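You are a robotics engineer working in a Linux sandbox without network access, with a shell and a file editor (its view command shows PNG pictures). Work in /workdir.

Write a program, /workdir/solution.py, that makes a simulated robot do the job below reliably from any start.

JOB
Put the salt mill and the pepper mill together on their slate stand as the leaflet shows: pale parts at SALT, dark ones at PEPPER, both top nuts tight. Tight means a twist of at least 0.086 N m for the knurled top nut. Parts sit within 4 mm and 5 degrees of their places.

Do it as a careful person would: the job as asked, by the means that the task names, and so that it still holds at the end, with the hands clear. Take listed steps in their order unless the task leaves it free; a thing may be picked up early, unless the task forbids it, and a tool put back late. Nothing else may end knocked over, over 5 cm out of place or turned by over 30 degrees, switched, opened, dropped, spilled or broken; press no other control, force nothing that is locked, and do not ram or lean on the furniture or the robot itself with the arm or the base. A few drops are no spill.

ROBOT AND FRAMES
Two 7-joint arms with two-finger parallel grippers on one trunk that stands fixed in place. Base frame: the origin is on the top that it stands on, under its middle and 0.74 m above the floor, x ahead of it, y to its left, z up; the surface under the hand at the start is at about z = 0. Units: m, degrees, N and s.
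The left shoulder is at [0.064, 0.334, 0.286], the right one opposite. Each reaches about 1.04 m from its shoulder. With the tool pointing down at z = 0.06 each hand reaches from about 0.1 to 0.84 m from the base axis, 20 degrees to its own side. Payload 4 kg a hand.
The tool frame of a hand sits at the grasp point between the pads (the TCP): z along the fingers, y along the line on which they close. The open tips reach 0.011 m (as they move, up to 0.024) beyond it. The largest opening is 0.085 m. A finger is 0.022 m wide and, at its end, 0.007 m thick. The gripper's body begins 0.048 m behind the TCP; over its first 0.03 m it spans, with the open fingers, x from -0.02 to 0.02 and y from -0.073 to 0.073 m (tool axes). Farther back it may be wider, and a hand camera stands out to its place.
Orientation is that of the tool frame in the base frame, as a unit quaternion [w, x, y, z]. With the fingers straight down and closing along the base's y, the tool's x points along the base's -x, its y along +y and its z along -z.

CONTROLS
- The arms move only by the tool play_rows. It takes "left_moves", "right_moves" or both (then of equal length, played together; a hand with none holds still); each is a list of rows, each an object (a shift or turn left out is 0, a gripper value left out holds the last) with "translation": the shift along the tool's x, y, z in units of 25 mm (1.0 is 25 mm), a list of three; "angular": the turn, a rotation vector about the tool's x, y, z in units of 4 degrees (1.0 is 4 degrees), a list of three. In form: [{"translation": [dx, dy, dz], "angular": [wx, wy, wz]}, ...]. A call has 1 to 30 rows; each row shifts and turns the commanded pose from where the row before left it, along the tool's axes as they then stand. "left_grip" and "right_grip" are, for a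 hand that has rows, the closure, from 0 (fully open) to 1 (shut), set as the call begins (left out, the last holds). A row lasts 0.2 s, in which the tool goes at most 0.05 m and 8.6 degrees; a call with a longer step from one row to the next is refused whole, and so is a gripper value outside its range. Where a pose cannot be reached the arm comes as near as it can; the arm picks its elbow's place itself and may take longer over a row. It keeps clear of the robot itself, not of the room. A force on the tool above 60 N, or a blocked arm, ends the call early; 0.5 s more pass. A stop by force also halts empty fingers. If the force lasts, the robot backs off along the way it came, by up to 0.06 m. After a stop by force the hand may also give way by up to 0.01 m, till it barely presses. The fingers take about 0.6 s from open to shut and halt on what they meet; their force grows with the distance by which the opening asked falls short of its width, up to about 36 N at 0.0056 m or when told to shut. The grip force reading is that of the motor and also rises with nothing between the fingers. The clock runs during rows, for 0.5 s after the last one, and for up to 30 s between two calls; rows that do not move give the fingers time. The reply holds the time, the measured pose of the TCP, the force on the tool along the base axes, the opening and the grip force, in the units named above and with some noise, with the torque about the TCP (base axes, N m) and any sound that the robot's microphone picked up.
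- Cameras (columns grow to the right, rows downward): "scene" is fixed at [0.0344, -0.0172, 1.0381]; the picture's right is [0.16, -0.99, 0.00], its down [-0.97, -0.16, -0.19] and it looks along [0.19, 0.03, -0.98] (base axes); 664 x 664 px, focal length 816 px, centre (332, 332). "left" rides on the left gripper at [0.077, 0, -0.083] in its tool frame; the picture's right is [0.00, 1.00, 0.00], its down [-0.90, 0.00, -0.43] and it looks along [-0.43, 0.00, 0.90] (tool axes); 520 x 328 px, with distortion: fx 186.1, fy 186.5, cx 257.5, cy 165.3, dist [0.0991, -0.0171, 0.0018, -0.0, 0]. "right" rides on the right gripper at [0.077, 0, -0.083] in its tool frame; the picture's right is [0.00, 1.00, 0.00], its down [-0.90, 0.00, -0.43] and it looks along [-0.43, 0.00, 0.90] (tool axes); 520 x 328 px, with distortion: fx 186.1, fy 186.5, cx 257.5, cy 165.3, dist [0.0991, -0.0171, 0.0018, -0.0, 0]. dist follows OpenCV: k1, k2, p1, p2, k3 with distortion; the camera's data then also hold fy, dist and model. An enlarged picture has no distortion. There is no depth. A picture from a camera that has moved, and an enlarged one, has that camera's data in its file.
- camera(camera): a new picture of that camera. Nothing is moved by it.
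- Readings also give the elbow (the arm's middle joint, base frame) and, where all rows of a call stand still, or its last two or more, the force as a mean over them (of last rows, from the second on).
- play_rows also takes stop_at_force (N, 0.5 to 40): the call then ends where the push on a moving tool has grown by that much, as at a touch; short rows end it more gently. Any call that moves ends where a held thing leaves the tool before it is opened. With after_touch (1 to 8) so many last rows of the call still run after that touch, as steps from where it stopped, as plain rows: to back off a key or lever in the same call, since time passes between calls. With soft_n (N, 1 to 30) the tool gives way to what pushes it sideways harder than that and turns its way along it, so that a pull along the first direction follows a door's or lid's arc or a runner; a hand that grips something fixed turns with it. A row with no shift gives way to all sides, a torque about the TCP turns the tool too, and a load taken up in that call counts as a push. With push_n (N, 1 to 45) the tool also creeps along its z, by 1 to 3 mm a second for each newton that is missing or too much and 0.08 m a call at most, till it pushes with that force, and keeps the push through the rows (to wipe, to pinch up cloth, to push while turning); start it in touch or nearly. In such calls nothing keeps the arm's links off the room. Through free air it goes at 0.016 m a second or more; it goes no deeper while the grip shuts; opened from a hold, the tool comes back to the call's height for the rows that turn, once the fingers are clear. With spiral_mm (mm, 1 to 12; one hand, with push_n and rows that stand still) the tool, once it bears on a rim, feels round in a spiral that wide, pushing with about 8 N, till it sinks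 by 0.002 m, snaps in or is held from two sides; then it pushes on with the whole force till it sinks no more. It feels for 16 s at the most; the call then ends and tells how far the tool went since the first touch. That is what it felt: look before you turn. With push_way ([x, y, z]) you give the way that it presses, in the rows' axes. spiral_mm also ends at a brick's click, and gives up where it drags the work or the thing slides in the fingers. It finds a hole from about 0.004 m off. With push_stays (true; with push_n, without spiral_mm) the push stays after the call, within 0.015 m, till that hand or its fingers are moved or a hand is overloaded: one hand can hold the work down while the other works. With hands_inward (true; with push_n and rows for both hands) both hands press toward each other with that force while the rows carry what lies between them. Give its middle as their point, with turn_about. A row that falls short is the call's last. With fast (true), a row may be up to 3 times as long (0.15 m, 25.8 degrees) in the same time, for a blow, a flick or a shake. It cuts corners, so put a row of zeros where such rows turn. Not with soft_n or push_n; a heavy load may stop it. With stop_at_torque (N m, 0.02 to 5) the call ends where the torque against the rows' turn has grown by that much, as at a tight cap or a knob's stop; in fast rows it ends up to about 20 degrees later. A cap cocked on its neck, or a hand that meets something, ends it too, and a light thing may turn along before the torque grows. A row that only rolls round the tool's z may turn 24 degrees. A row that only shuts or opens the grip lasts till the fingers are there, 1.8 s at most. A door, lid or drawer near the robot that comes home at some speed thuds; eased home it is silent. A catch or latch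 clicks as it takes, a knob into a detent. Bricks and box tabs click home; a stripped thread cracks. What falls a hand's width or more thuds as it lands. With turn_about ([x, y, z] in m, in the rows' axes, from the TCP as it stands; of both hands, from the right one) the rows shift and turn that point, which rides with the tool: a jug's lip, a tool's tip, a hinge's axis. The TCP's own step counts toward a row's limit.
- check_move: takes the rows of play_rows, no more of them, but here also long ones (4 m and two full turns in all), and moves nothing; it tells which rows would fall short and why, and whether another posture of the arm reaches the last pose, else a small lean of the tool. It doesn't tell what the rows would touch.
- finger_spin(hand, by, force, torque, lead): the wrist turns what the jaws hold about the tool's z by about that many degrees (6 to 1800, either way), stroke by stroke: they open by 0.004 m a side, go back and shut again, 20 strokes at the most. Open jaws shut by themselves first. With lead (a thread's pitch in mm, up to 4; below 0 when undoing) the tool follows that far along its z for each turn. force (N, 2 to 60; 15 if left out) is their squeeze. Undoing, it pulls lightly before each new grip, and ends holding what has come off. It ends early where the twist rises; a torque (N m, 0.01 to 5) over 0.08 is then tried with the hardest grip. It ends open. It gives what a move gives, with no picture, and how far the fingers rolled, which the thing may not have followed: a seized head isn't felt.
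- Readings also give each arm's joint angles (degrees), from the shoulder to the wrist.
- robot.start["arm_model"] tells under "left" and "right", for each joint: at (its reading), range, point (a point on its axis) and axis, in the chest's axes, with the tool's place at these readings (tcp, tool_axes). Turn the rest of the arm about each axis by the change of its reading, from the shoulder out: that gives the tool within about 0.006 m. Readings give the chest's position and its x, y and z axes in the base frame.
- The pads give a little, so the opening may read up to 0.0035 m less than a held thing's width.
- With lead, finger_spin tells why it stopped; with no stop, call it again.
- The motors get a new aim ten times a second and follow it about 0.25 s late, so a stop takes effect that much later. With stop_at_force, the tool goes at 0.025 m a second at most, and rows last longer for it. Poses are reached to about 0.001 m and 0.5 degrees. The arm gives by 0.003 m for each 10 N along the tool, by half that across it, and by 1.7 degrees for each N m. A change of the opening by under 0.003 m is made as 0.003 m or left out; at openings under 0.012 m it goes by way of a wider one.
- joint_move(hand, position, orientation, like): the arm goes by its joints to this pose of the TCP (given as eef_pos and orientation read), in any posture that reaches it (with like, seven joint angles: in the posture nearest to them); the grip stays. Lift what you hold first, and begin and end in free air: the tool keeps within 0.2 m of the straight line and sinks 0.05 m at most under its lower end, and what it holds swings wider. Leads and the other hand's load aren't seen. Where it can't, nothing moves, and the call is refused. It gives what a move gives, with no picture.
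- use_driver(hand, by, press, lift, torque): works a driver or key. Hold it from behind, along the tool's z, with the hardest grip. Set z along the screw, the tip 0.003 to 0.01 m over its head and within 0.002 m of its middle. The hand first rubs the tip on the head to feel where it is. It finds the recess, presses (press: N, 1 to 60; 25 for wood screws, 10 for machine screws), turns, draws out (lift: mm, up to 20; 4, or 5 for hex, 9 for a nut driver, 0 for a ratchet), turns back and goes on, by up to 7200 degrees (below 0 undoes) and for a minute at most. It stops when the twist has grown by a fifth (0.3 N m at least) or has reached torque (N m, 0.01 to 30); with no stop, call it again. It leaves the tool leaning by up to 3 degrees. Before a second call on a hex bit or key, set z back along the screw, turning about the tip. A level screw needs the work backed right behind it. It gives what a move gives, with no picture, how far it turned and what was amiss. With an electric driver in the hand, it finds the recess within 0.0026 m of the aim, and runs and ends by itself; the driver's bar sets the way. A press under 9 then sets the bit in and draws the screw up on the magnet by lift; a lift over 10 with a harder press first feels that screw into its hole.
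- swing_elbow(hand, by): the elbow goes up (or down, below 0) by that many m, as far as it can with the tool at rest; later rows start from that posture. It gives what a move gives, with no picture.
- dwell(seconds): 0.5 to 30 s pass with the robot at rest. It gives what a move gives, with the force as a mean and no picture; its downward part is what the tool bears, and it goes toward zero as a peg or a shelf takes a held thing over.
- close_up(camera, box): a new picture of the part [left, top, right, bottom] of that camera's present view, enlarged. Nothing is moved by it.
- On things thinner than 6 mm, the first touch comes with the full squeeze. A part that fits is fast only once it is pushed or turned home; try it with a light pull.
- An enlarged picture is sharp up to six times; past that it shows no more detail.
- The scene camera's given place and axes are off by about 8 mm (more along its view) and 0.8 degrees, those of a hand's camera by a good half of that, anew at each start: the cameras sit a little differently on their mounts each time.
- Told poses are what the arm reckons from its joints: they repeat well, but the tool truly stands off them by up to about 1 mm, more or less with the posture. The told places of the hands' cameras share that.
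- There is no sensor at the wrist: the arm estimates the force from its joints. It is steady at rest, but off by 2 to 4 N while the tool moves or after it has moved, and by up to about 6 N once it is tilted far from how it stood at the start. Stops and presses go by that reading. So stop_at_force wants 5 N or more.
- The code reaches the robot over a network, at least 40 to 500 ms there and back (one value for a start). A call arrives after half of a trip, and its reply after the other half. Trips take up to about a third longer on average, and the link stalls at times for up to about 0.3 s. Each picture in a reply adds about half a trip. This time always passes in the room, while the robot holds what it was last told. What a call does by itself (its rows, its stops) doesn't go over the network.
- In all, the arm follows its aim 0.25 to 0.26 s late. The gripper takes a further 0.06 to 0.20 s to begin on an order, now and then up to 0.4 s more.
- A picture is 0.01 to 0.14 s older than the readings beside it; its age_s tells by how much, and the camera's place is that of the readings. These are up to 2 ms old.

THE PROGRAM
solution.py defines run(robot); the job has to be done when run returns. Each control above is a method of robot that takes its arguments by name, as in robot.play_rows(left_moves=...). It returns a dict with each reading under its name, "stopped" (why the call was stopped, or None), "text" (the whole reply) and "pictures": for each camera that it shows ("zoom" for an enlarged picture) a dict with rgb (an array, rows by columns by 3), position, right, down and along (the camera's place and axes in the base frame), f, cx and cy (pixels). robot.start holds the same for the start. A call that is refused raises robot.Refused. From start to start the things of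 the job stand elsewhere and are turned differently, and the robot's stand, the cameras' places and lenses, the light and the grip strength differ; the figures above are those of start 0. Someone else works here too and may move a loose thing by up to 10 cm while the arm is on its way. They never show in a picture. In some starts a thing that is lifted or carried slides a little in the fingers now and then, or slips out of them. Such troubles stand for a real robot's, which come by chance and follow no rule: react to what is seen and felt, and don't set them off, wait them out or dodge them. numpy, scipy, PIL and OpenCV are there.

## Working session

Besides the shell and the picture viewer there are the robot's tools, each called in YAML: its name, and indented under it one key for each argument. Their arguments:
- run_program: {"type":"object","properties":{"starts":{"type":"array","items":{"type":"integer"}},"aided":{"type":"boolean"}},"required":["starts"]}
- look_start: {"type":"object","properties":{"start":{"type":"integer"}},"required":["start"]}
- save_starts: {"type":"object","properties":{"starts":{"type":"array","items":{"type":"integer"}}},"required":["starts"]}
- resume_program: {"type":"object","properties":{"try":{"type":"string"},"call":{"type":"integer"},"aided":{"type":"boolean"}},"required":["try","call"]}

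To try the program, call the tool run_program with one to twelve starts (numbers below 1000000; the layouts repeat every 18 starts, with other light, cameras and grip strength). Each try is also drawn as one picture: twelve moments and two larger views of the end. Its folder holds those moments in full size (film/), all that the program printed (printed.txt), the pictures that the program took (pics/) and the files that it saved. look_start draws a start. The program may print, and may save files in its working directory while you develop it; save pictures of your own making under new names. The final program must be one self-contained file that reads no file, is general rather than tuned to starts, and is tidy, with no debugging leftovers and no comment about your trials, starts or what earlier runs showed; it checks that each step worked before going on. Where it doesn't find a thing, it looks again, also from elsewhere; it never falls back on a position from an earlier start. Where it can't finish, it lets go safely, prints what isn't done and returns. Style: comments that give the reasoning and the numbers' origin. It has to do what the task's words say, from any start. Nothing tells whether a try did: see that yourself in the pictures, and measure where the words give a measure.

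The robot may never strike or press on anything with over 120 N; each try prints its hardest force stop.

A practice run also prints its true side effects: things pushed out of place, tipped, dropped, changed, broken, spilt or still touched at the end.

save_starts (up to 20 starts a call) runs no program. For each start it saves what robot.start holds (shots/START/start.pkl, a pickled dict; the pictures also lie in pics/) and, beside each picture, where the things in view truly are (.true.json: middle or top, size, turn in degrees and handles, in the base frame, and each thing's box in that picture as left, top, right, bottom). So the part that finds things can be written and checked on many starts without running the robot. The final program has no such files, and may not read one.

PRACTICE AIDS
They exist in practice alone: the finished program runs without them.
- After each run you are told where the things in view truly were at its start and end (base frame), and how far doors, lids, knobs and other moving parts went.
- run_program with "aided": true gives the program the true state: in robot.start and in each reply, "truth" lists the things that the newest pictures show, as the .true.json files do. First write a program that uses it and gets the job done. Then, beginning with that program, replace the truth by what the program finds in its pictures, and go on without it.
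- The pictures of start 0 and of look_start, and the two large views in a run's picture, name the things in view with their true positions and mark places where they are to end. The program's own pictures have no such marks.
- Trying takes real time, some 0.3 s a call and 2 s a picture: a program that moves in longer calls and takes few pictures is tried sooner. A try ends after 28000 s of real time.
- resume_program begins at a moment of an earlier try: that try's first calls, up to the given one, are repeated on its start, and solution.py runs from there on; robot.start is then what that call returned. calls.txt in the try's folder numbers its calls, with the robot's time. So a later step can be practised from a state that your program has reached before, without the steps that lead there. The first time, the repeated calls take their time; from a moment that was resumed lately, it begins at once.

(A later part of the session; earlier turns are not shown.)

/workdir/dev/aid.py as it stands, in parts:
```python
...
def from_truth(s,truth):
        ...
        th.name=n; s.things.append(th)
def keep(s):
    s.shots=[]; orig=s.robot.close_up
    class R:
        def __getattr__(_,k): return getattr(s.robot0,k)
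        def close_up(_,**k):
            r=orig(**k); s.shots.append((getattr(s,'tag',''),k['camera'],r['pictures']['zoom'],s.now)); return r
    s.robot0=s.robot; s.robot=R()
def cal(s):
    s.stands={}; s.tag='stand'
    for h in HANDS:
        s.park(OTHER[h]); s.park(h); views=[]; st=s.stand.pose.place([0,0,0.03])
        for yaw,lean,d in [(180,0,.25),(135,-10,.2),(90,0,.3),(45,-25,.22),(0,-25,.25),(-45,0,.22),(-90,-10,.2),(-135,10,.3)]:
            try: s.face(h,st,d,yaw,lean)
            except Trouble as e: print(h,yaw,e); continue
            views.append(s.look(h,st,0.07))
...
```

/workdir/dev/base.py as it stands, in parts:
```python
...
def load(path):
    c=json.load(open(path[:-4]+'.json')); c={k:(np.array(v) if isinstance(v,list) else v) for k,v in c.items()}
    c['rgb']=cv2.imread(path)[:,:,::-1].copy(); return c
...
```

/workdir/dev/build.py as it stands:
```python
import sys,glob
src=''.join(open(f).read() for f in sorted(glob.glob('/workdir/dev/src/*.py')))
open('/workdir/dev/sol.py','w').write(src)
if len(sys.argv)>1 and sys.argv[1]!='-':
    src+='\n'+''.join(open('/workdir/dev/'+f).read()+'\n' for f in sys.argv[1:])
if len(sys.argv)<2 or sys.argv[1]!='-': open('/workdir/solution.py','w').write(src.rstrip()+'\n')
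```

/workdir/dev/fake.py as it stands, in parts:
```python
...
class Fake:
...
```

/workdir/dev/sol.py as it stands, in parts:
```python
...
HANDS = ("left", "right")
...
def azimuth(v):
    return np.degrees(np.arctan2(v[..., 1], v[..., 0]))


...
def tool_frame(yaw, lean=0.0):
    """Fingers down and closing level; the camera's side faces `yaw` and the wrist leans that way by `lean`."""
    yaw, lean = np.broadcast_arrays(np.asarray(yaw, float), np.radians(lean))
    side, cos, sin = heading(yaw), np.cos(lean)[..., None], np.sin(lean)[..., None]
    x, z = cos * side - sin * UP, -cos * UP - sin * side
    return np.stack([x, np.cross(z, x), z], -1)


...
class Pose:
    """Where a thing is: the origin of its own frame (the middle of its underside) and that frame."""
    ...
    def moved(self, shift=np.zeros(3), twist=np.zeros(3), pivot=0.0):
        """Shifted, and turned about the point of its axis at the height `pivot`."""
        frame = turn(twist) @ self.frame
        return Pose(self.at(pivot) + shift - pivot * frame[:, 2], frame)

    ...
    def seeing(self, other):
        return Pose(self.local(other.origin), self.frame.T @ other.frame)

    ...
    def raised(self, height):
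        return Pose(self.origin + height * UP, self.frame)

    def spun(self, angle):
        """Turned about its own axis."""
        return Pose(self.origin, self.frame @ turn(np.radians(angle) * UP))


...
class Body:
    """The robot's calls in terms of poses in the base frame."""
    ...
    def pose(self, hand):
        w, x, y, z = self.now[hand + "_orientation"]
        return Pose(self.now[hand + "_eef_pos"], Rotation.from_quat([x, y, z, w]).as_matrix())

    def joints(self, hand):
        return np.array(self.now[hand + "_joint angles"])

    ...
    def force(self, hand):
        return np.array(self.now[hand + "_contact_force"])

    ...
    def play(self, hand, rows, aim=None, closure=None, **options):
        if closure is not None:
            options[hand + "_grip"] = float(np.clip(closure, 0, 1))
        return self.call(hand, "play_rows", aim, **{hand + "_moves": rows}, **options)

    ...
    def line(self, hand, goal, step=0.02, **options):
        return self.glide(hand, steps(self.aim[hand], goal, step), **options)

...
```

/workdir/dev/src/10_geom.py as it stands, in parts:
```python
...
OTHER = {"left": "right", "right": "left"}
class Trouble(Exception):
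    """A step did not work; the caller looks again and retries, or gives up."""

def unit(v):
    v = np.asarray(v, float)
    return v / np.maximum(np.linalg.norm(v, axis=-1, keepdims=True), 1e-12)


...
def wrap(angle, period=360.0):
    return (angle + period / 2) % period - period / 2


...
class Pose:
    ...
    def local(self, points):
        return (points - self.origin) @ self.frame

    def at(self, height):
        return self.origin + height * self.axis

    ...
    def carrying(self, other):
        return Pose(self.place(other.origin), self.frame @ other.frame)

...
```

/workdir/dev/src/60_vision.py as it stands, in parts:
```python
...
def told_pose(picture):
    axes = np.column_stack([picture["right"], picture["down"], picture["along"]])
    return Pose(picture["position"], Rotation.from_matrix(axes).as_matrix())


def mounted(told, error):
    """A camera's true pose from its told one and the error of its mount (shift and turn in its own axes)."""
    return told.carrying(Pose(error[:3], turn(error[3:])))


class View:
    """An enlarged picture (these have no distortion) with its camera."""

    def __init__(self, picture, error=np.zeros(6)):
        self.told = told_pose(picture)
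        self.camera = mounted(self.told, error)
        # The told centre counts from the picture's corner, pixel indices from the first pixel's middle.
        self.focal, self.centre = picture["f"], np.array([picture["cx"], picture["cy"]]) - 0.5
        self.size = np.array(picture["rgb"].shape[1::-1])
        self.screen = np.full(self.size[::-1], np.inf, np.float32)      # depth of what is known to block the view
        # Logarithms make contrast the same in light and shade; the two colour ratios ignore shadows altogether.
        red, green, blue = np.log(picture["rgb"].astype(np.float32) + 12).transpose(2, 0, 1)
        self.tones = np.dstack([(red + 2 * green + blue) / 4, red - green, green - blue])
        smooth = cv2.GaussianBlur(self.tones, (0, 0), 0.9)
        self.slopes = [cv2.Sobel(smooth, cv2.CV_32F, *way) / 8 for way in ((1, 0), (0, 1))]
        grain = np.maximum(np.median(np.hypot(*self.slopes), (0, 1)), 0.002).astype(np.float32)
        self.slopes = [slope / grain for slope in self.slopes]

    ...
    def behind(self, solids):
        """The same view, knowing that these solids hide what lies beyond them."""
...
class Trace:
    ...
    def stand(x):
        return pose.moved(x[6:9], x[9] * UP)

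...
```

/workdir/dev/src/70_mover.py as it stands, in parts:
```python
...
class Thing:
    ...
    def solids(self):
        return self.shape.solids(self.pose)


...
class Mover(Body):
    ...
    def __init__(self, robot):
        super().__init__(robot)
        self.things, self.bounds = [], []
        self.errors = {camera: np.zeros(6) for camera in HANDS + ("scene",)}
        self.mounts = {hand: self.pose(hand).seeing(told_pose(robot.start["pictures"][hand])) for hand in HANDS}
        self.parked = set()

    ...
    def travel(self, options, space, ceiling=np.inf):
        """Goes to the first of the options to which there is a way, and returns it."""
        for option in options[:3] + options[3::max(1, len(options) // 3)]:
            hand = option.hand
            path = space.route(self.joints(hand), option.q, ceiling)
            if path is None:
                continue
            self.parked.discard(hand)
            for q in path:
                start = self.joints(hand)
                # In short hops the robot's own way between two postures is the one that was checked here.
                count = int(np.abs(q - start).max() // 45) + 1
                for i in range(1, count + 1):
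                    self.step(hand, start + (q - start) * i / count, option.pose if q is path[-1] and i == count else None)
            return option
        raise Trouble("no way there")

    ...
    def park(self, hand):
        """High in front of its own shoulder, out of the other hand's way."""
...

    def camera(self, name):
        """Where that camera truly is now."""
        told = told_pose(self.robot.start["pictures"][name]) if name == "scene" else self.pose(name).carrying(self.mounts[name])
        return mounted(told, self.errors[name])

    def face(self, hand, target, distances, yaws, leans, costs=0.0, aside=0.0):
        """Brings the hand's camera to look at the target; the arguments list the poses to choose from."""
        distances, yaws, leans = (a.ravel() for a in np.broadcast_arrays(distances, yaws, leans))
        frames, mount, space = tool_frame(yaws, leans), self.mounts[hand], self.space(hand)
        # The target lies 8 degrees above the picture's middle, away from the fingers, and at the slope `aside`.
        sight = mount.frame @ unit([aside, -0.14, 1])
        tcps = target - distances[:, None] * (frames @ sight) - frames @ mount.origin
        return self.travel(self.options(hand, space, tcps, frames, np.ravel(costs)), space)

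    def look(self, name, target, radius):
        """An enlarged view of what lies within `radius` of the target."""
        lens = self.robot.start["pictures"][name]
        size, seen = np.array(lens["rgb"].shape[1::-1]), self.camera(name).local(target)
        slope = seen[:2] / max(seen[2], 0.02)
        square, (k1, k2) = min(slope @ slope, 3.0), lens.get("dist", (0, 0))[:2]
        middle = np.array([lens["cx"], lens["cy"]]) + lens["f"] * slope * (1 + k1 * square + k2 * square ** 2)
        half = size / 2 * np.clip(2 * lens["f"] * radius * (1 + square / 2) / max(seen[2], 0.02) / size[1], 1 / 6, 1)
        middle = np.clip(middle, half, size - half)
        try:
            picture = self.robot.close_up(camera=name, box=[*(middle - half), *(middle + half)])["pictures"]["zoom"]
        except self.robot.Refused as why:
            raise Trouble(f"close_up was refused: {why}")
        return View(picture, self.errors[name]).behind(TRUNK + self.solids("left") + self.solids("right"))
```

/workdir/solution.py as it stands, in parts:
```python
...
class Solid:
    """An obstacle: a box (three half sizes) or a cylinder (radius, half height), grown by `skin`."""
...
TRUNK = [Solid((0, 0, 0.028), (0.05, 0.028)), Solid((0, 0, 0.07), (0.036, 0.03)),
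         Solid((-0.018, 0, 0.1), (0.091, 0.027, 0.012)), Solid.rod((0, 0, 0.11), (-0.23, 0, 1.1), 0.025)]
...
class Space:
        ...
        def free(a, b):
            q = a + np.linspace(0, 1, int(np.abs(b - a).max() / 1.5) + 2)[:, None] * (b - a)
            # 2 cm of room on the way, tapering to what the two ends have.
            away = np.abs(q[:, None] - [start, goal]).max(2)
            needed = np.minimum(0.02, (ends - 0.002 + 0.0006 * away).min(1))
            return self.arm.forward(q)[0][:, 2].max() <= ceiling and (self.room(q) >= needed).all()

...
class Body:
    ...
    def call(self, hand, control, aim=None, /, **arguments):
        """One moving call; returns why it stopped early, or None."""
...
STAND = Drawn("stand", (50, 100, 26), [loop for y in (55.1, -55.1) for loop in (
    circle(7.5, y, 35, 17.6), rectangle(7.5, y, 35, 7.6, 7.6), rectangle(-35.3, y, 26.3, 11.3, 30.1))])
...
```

View /workdir/v/m.png

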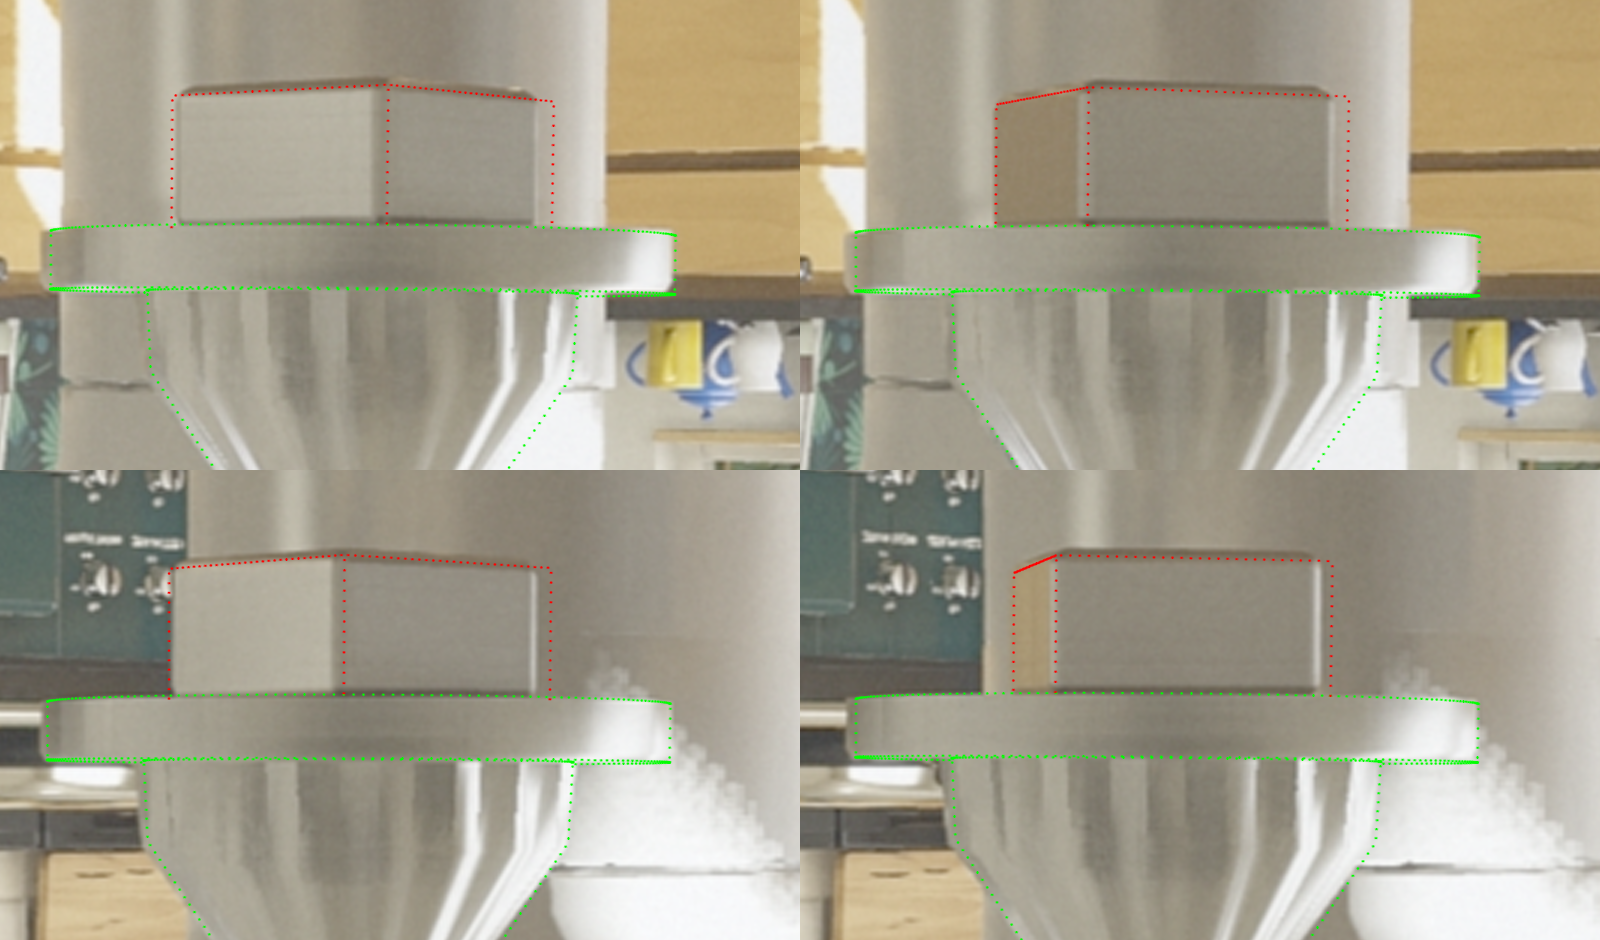

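```bash
cd /workdir/dev; awk '$2>140 && $2<156' ../runs/012_start9/calls.txt; cat > t5.py <<'E'
def run(robot):
    s=Body.__new__(Body); s.robot=robot; s.now=robot.start; s.aim={h:s.pose(h) for h in HANDS}; h='right'
    T=s.pose(h); T=Pose(T.origin,tool_frame(azimuth(T.frame[:,0]))); E=T.raised(-0.05); print(s.joints(h))
    way=-np.sign(s.joints(h)[-1]+1e-9)
    for dx,dy,yaw in [(0,0,-30),(.8,0,-40),(0,-.8,-20),(-1.3,0,-30),(.9,.9,-45),(0,1.8,-30),(-1.4,-1.4,-30),(0,0,-30)]:
        G=E.moved(np.array([dx,dy,0])/1e3).spun(yaw)
        s.line(h,G.raised(0.012)); st=s.line(h,G.raised(-0.002),0.002,stop_at_force=6); z0=s.pose(h).origin[2]-E.origin[2]; out=[]
        if z0>0.004:
            st=s.play(h,[{'angular':[0,0,3.4/4]}]*30,push_n=6,stop_at_torque=0.12)
            d=E.seeing(s.pose(h)); out+=[st and st[:40],(s.pose(h).origin-G.origin)*1e3,azimuth(d.frame[:,0]).round(),s.force(h),s.now['right_ft_torque'][2]]
            if s.pose(h).origin[2]-E.origin[2]<0.0055:
                s.line(h,s.aim[h].spun(-4)); s.line(h,Pose(G.raised(-0.002).origin,s.aim[h].frame),0.002,stop_at_force=8); out+=[(s.pose(h).origin-G.origin)*1e3]
        print(dx,dy,yaw,round(z0*1e3,1),*out,s.now['clock'])
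        st=s.line(h,s.aim[h].raised(0.014),0.003,stop_at_force=20)
        if st: print('lift',st[:60])
E
python3 build.py aid.py t5.py
```

```text
67 142.4 s joint_move
68 144.9 s joint_move
69 148.3 s play_rows
70 148.7 s close_up
71 149.3 s close_up
72 153.1 s play_rows
73 154.7 s play_rows
```

resume_program:
  try: "012_start9"
  call: 69

```text
start 9: the program ran to its end; ended at 240 s after 34 calls; force stops 0; side effects: pm salt spindle is still touched; picture: runs/015_start9/film.png
truly, at the start (base frame, m): mill spindle middle [0.467, -0.094, 0.069], turned 99.0 degrees; salt grinding ring middle [0.111, -0.098, 0.007], turned -134.0 degrees; salt mill barrel middle [0.351, 0.075, 0.046], turned 176.0 degrees; drive plate middle [0.157, 0.09, 0.006], turned 129.0 degrees; salt mill head middle [0.275, -0.246, 0.02], turned -37.0 degrees; mill spindle middle [0.363, -0.152, 0.069], turned 95.0 degrees; pepper grinding ring middle [0.275, 0.222, 0.007], turned 178.0 degrees; pepper mill barrel middle [0.422, -0.262, 0.046], turned -172.0 degrees; drive plate middle [0.084, -0.186, 0.006], turned 170.0 degrees; pepper mill head middle [0.354, 0.283, 0.02], turned 155.0 degrees; knurled top nut middle [0.392, 0.154, 0.009], turned -179.0 degrees; knurled top nut middle [0.421, -0.152, 0.009], turned 115.0 degrees; spindle block middle [0.373, -0.04, 0.009], turned -90.0 degrees; leaflet middle [0.603, -0.018, 0.133], turned -89.0 degrees; slate mill stand middle [0.248, -0.04, 0.018], turned -90.0 degrees
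truly, at the end (base frame, m): mill spindle middle [0.257, 0.013, 0.116], turned 37.0 degrees; salt grinding ring middle [0.111, -0.098, 0.007], turned -134.0 degrees; salt mill barrel middle [0.351, 0.075, 0.046], turned 176.0 degrees; drive plate middle [0.157, 0.09, 0.006], turned 129.0 degrees; salt mill head middle [0.275, -0.246, 0.02], turned -37.0 degrees; mill spindle middle [0.363, -0.152, 0.069], turned 95.0 degrees; pepper grinding ring middle [0.275, 0.222, 0.007], turned 178.0 degrees; pepper mill barrel middle [0.422, -0.262, 0.046], turned -172.0 degrees; drive plate middle [0.084, -0.186, 0.006], turned 170.0 degrees; pepper mill head middle [0.354, 0.283, 0.02], turned 155.0 degrees; knurled top nut middle [0.392, 0.154, 0.009], turned -179.0 degrees; slate mill stand middle [0.248, -0.04, 0.018], turned -90.0 degrees; spindle block middle [0.373, -0.04, 0.009], turned -90.0 degrees; leaflet middle [0.603, -0.018, 0.133], turned -89.0 degrees
[  13.7   41.6  -76.4  104.5 -136.7  -70.1  -97.7]
0 0 -30 7.3 stopped in row 15 (right hand): the torq [-0.5  0.2  1.6] 15.0 [ 0.5  0.8 -0.2] -0.09 [-0.6  0.9  0.1] 159.4
0.8 0 -40 7.1 None [0.8 0.5 6.8] 62.0 [ 1.7 -0.2  3.9] -0.13 173.5
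0 -0.8 -20 7.0 None [ 1.4 -0.9  7. ] 82.0 [ 0.9 -2.4  3.5] -0.11 187.8
-1.3 0 -30 6.8 stopped in row 8 (right hand): the torqu [-2.7  0.9  6.7] -5.0 [ 0.3 -1.  -0.2] 0.01 199.0
0.9 0.9 -45 7.0 stopped in row 6 (right hand): the torqu [0.4 1.2 7.1] -32.0 [2.9 1.5 0. ] -0.11 207.5
0 1.8 -30 6.9 stopped in row 8 (right hand): the torqu [-0.3  0.4  6.7] -9.0 [1.4 0.8 0.3] -0.15 215.8
-1.4 -1.4 -30 6.5 stopped in row 5 (right hand): the torqu [-0.5  0.9  6.7] -19.0 [ 1.4  0.2 -0.5] -0.1 223.4
0 0 -30 6.8 None [0.8 1.9 6.7] 72.0 [3.  1.4 4.7] -0.09 237.6
```

```bash
cd /workdir/dev; python3 - <<'E'
p='src/60_vision.py'; s=open(p).read()
s=s.replace('''    def __init__(self, picture, error=np.zeros(6)):
        self.told = told_pose(picture)
''','''    def __init__(self, picture, error=np.zeros(6), told=None):
        self.told = told or told_pose(picture)
''')
open(p,'w').write(s)
p='src/70_mover.py'; s=open(p).read()
s=s.replace('''self.errors = {camera: np.zeros(6) for camera in HANDS + ("scene",)}''','''self.errors = {hand: np.zeros(6) for hand in HANDS}''')
a=s.index('    def camera(self'); b=s.index('    def face(')
s=s[:a]+s[b:]
a=s.index('    def look(')
s=s[:a]+'''    def look(self, hand, target, radius):
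        """An enlarged view, from where the hand is, of what lies within `radius` of the target."""
        lens, mount = self.robot.start["pictures"][hand], self.mounts[hand]
        size = np.array(lens["rgb"].shape[1::-1])
        seen = mounted(self.pose(hand).carrying(mount), self.errors[hand]).local(target)
        slope = seen[:2] / max(seen[2], 0.02)
        square, (k1, k2) = min(slope @ slope, 3.0), lens["dist"][:2]
        middle = np.array([lens["cx"], lens["cy"]]) + lens["f"] * slope * (1 + k1 * square + k2 * square ** 2)
        half = size / 2 * np.clip(2 * lens["f"] * radius * (1 + square / 2) / max(seen[2], 0.02) / size[1], 1 / 6, 1)
        middle = np.clip(middle, half, size - half)
        try:
            picture = self.robot.close_up(camera=hand, box=[*(middle - half), *(middle + half)])["pictures"]["zoom"]
        except self.robot.Refused as why:
            raise Trouble(f"close_up was refused: {why}")
        # The camera's place is reckoned from the TCP's, so that what is seen and what is commanded err alike.
        frame = told_pose(picture).frame
        told = Pose(self.pose(hand).origin + frame @ mount.frame.T @ mount.origin, frame)
        return View(picture, self.errors[hand], told).behind(TRUNK + self.solids("left") + self.solids("right"))


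'''
open(p,'w').write(s)
E
cat > src/80_survey.py <<'E'
# ---------------------------------------------------------------- finding the things

def box(low, high):
    low, high = np.array(low, float), np.array(high, float)
    return Solid((low + high) / 2, (high - low) / 2)


class Surveyor(Mover):
    """Finds the stand, the leaflet and the parts, and learns how the cameras sit on the hands."""

    def __init__(self, robot):
        super().__init__(robot)
        self.stand, self.leaflet, self.stands, self.rounds = None, None, {}, 0
        self.sides = np.array([-0.46, 0.46])

    def fence(self, unknown):
        """Keeps the arms out of all space that is not known to be free."""
        right, left = self.sides
        self.bounds = [box((-1, left, -1), (2, 2, 2)), box((-1, -2, -1), (2, right - 0.05, 2)), box((0.66, -2, -1), (2, 2, 2))]
        if unknown:
            self.bounds += [box((-1, -2, -1), (2, 2, 0.16))]
        if self.leaflet is None:
            self.bounds += [box((0.45, -2, -1), (2, 2, 0.3))]

    def overview(self):
        """Views from above that cover the table in front of the robot, from other sides at each call."""
        views = {hand: [] for hand in HANDS}
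        yaws, leans, distances = (a.ravel() for a in np.meshgrid(np.arange(0, 360, 30.0), [-12, 0, 15], [0.39, 0.45]))
        for hand, side in zip(HANDS, (1, -1)):
            self.park(OTHER[hand])
            for x, y in ((0.43, 0.3), (0.24, 0.3), (0.05, 0.3), (0.05, 0.1), (0.24, 0.1), (0.43, 0.1)):
                target = np.array([x, side * y, 0.02])
                costs = np.abs(wrap(yaws - azimuth(target) - 135 * self.rounds)) / 1.5 + np.abs(leans + 5) + 600 * distances
                try:
                    self.face(hand, target, distances, yaws, leans, costs)
                except NoWay:
                    continue
                views[hand].append(self.look(hand, target, 0.16))
        self.rounds += 1
        return views

    def stand_views(self, hand, poses):
        """Views of the stand from (yaw, lean, distance, sideways slope)."""
        views, target = [], self.stand.pose.at(0.03)
        self.park(OTHER[hand])
        for yaw, lean, distance, aside in poses:
            try:
                self.face(hand, target, distance, yaw + np.array([0, 15, -15]), lean, [0, 30, 30], aside)
            except NoWay:
                continue
            views.append(self.look(hand, target, 0.075))
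        return views


E
python3 - <<'E'
p='/workdir/dev/src/10_geom.py'; s=open(p).read()
s=s.replace('''def unit(v)''','''class NoWay(Trouble):
    """A move was not begun, since no free way was found."""


def unit(v)''')
open(p,'w').write(s)
p='/workdir/dev/src/70_mover.py'; s=open(p).read()
s=s.replace('raise Trouble("no way there")','raise NoWay("there is no free way")')
open(p,'w').write(s)
p='/workdir/dev/aid.py'; s=open(p).read()
s=s[:s.index('def keep')]+'''def keep(s):
    s.shots=[]; look=s.look
    def look2(hand,target,radius):
        got=[]; r0=s.robot
        class R:
            def __getattr__(_,k): return getattr(r0,k)
            def close_up(_,**k): got.append(r0.close_up(**k)); return got[0]
        s.robot=R()
        try: v=look(hand,target,radius)
        finally: s.robot=r0
        s.shots.append(dict(tag=getattr(s,'tag',''),hand=hand,pic=got[0]['pictures']['zoom'],now={k:x for k,x in s.now.items() if k not in('pictures','arm_model','truth')},told=(v.told.origin,v.told.frame),screen=v.screen.astype('float16'),truth=got[0].get('truth'),target=target,err=s.errors[hand]))
        return v
    s.look=look2
'''
open(p,'w').write(s)
E
cat > t6.py <<'E'
def run(robot):
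    s=Surveyor(robot); keep(s)
    try:
        for h in HANDS: s.line(h,s.aim[h].raised(0.37-s.aim[h].origin[2]),0.03)
        s.fence(True); s.tag='over'; V=s.overview(); print([len(v) for v in V.values()])
        t=[t for t in robot.start['truth'] if 'slate' in t['name']][0]; s.stand=Thing(STAND,Pose(np.array(t['centre'])*[1,1,0])); s.things=[s.stand]
        for h in HANDS[::-1]:
            s.tag='far'; vs=s.stand_views(h,[(180,0,.33,.6),(90,-10,.33,-.6),(0,-30,.33,.6),(-90,10,.34,-.6)]); print(h,len(vs))
        from_truth(s,robot.start['truth'])
        for h in HANDS:
            s.tag='near'; vs=s.stand_views(h,[(-135,20,.22,0),(135,25,.22,0),(45,-25,.2,0),(-45,0,.2,0)]); print(h,len(vs))
    except Trouble as e: print('TROUBLE',e)
    finally: pickle.dump(s.shots,open('shots.pkl','wb'))
E
python3 build.py aid.py t6.py; cat > f2.py <<'E'
from fake import *
import time,sys,os
os.chdir('/tmp'); src=open('/workdir/solution.py').read()
for n in map(int,sys.argv[1:]):
    g={}; out=[]; g['print']=lambda *a:out.append(' '.join(map(str,a))); exec(src,g)
    r=Fake(n); t=time.time(); g['run'](r); print(n,r.calls,round(r.now['clock']),round(time.time()-t),out)
E
python3 f2.py 0 2 9 16; python3 - <<'E'
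import json,glob
for f in sorted(glob.glob('/workdir/runs/012_start9/pics/*.true.json')):
    d=json.load(open(f))
    for t in d['things']:
        if t['name']=='pepper grinding ring': print(f[-18:-15],d['time_s'],t['centre'],end='; ')
E
```

```text
0 86 171 3 ['[6, 6]', 'right 4', 'left 4', 'left 4', 'right 3']
2 73 145 3 ['[6, 6]', 'right 3', 'left 3', 'left 4', 'right 2']
9 78 154 3 ['[6, 6]', 'right 3', 'left 3', 'left 4', 'right 3']
16 59 115 2 ['[6, 6]', 'right 2', 'left 2', 'left 3', 'right 4']
```

```bash
cd /workdir; ls; ls dev dev/src runs; wc -l dev/src/*.py dev/*.py; cat dev/build.py
```

```text
dev
pics
runs
shots
solution.py
start0
v
dev:
__pycache__
aid.py
b1.py
base.py
build.py
c1.py
c2.py
f1.py
f2.py
fake.py
mont.py
o1.py
o2.py
ov.py
pr.sh
sh.py
sol.py
src
t1.py
t2.py
t3.py
t4.py
t5.py
t6.py

dev/src:
10_geom.py
20_arm.py
30_space.py
40_body.py
50_shapes.py
60_vision.py
70_mover.py
80_survey.py

runs:
002_start1
003_start6
004_start0
005_start4
006_start9
007_start1
008_start7
009_start7
010_start12
011_start3
011_start9
012_start9
013_start9
014_start9
015_start9
   127 dev/src/10_geom.py
    79 dev/src/20_arm.py
   171 dev/src/30_space.py
    73 dev/src/40_body.py
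   144 dev/src/50_shapes.py
   214 dev/src/60_vision.py
   173 dev/src/70_mover.py
    54 dev/src/80_survey.py
    29 dev/aid.py
    58 dev/b1.py
    76 dev/base.py
     6 dev/build.py
    39 dev/c1.py
    31 dev/c2.py
     8 dev/f1.py
     6 dev/f2.py
    30 dev/fake.py
    18 dev/mont.py
    19 dev/o1.py
    14 dev/o2.py
    38 dev/ov.py
     5 dev/sh.py
  1035 dev/sol.py
    24 dev/t1.py
    89 dev/t2.py
    13 dev/t3.py
   104 dev/t4.py
    15 dev/t5.py
    13 dev/t6.py
  2705 total
import sys,glob
src=''.join(open(f).read() for f in sorted(glob.glob('/workdir/dev/src/*.py')))
open('/workdir/dev/sol.py','w').write(src)
if len(sys.argv)>1 and sys.argv[1]!='-':
    src+='\n'+''.join(open('/workdir/dev/'+f).read()+'\n' for f in sys.argv[1:])
if len(sys.argv)<2 or sys.argv[1]!='-': open('/workdir/solution.py','w').write(src.rstrip()+'\n')
```

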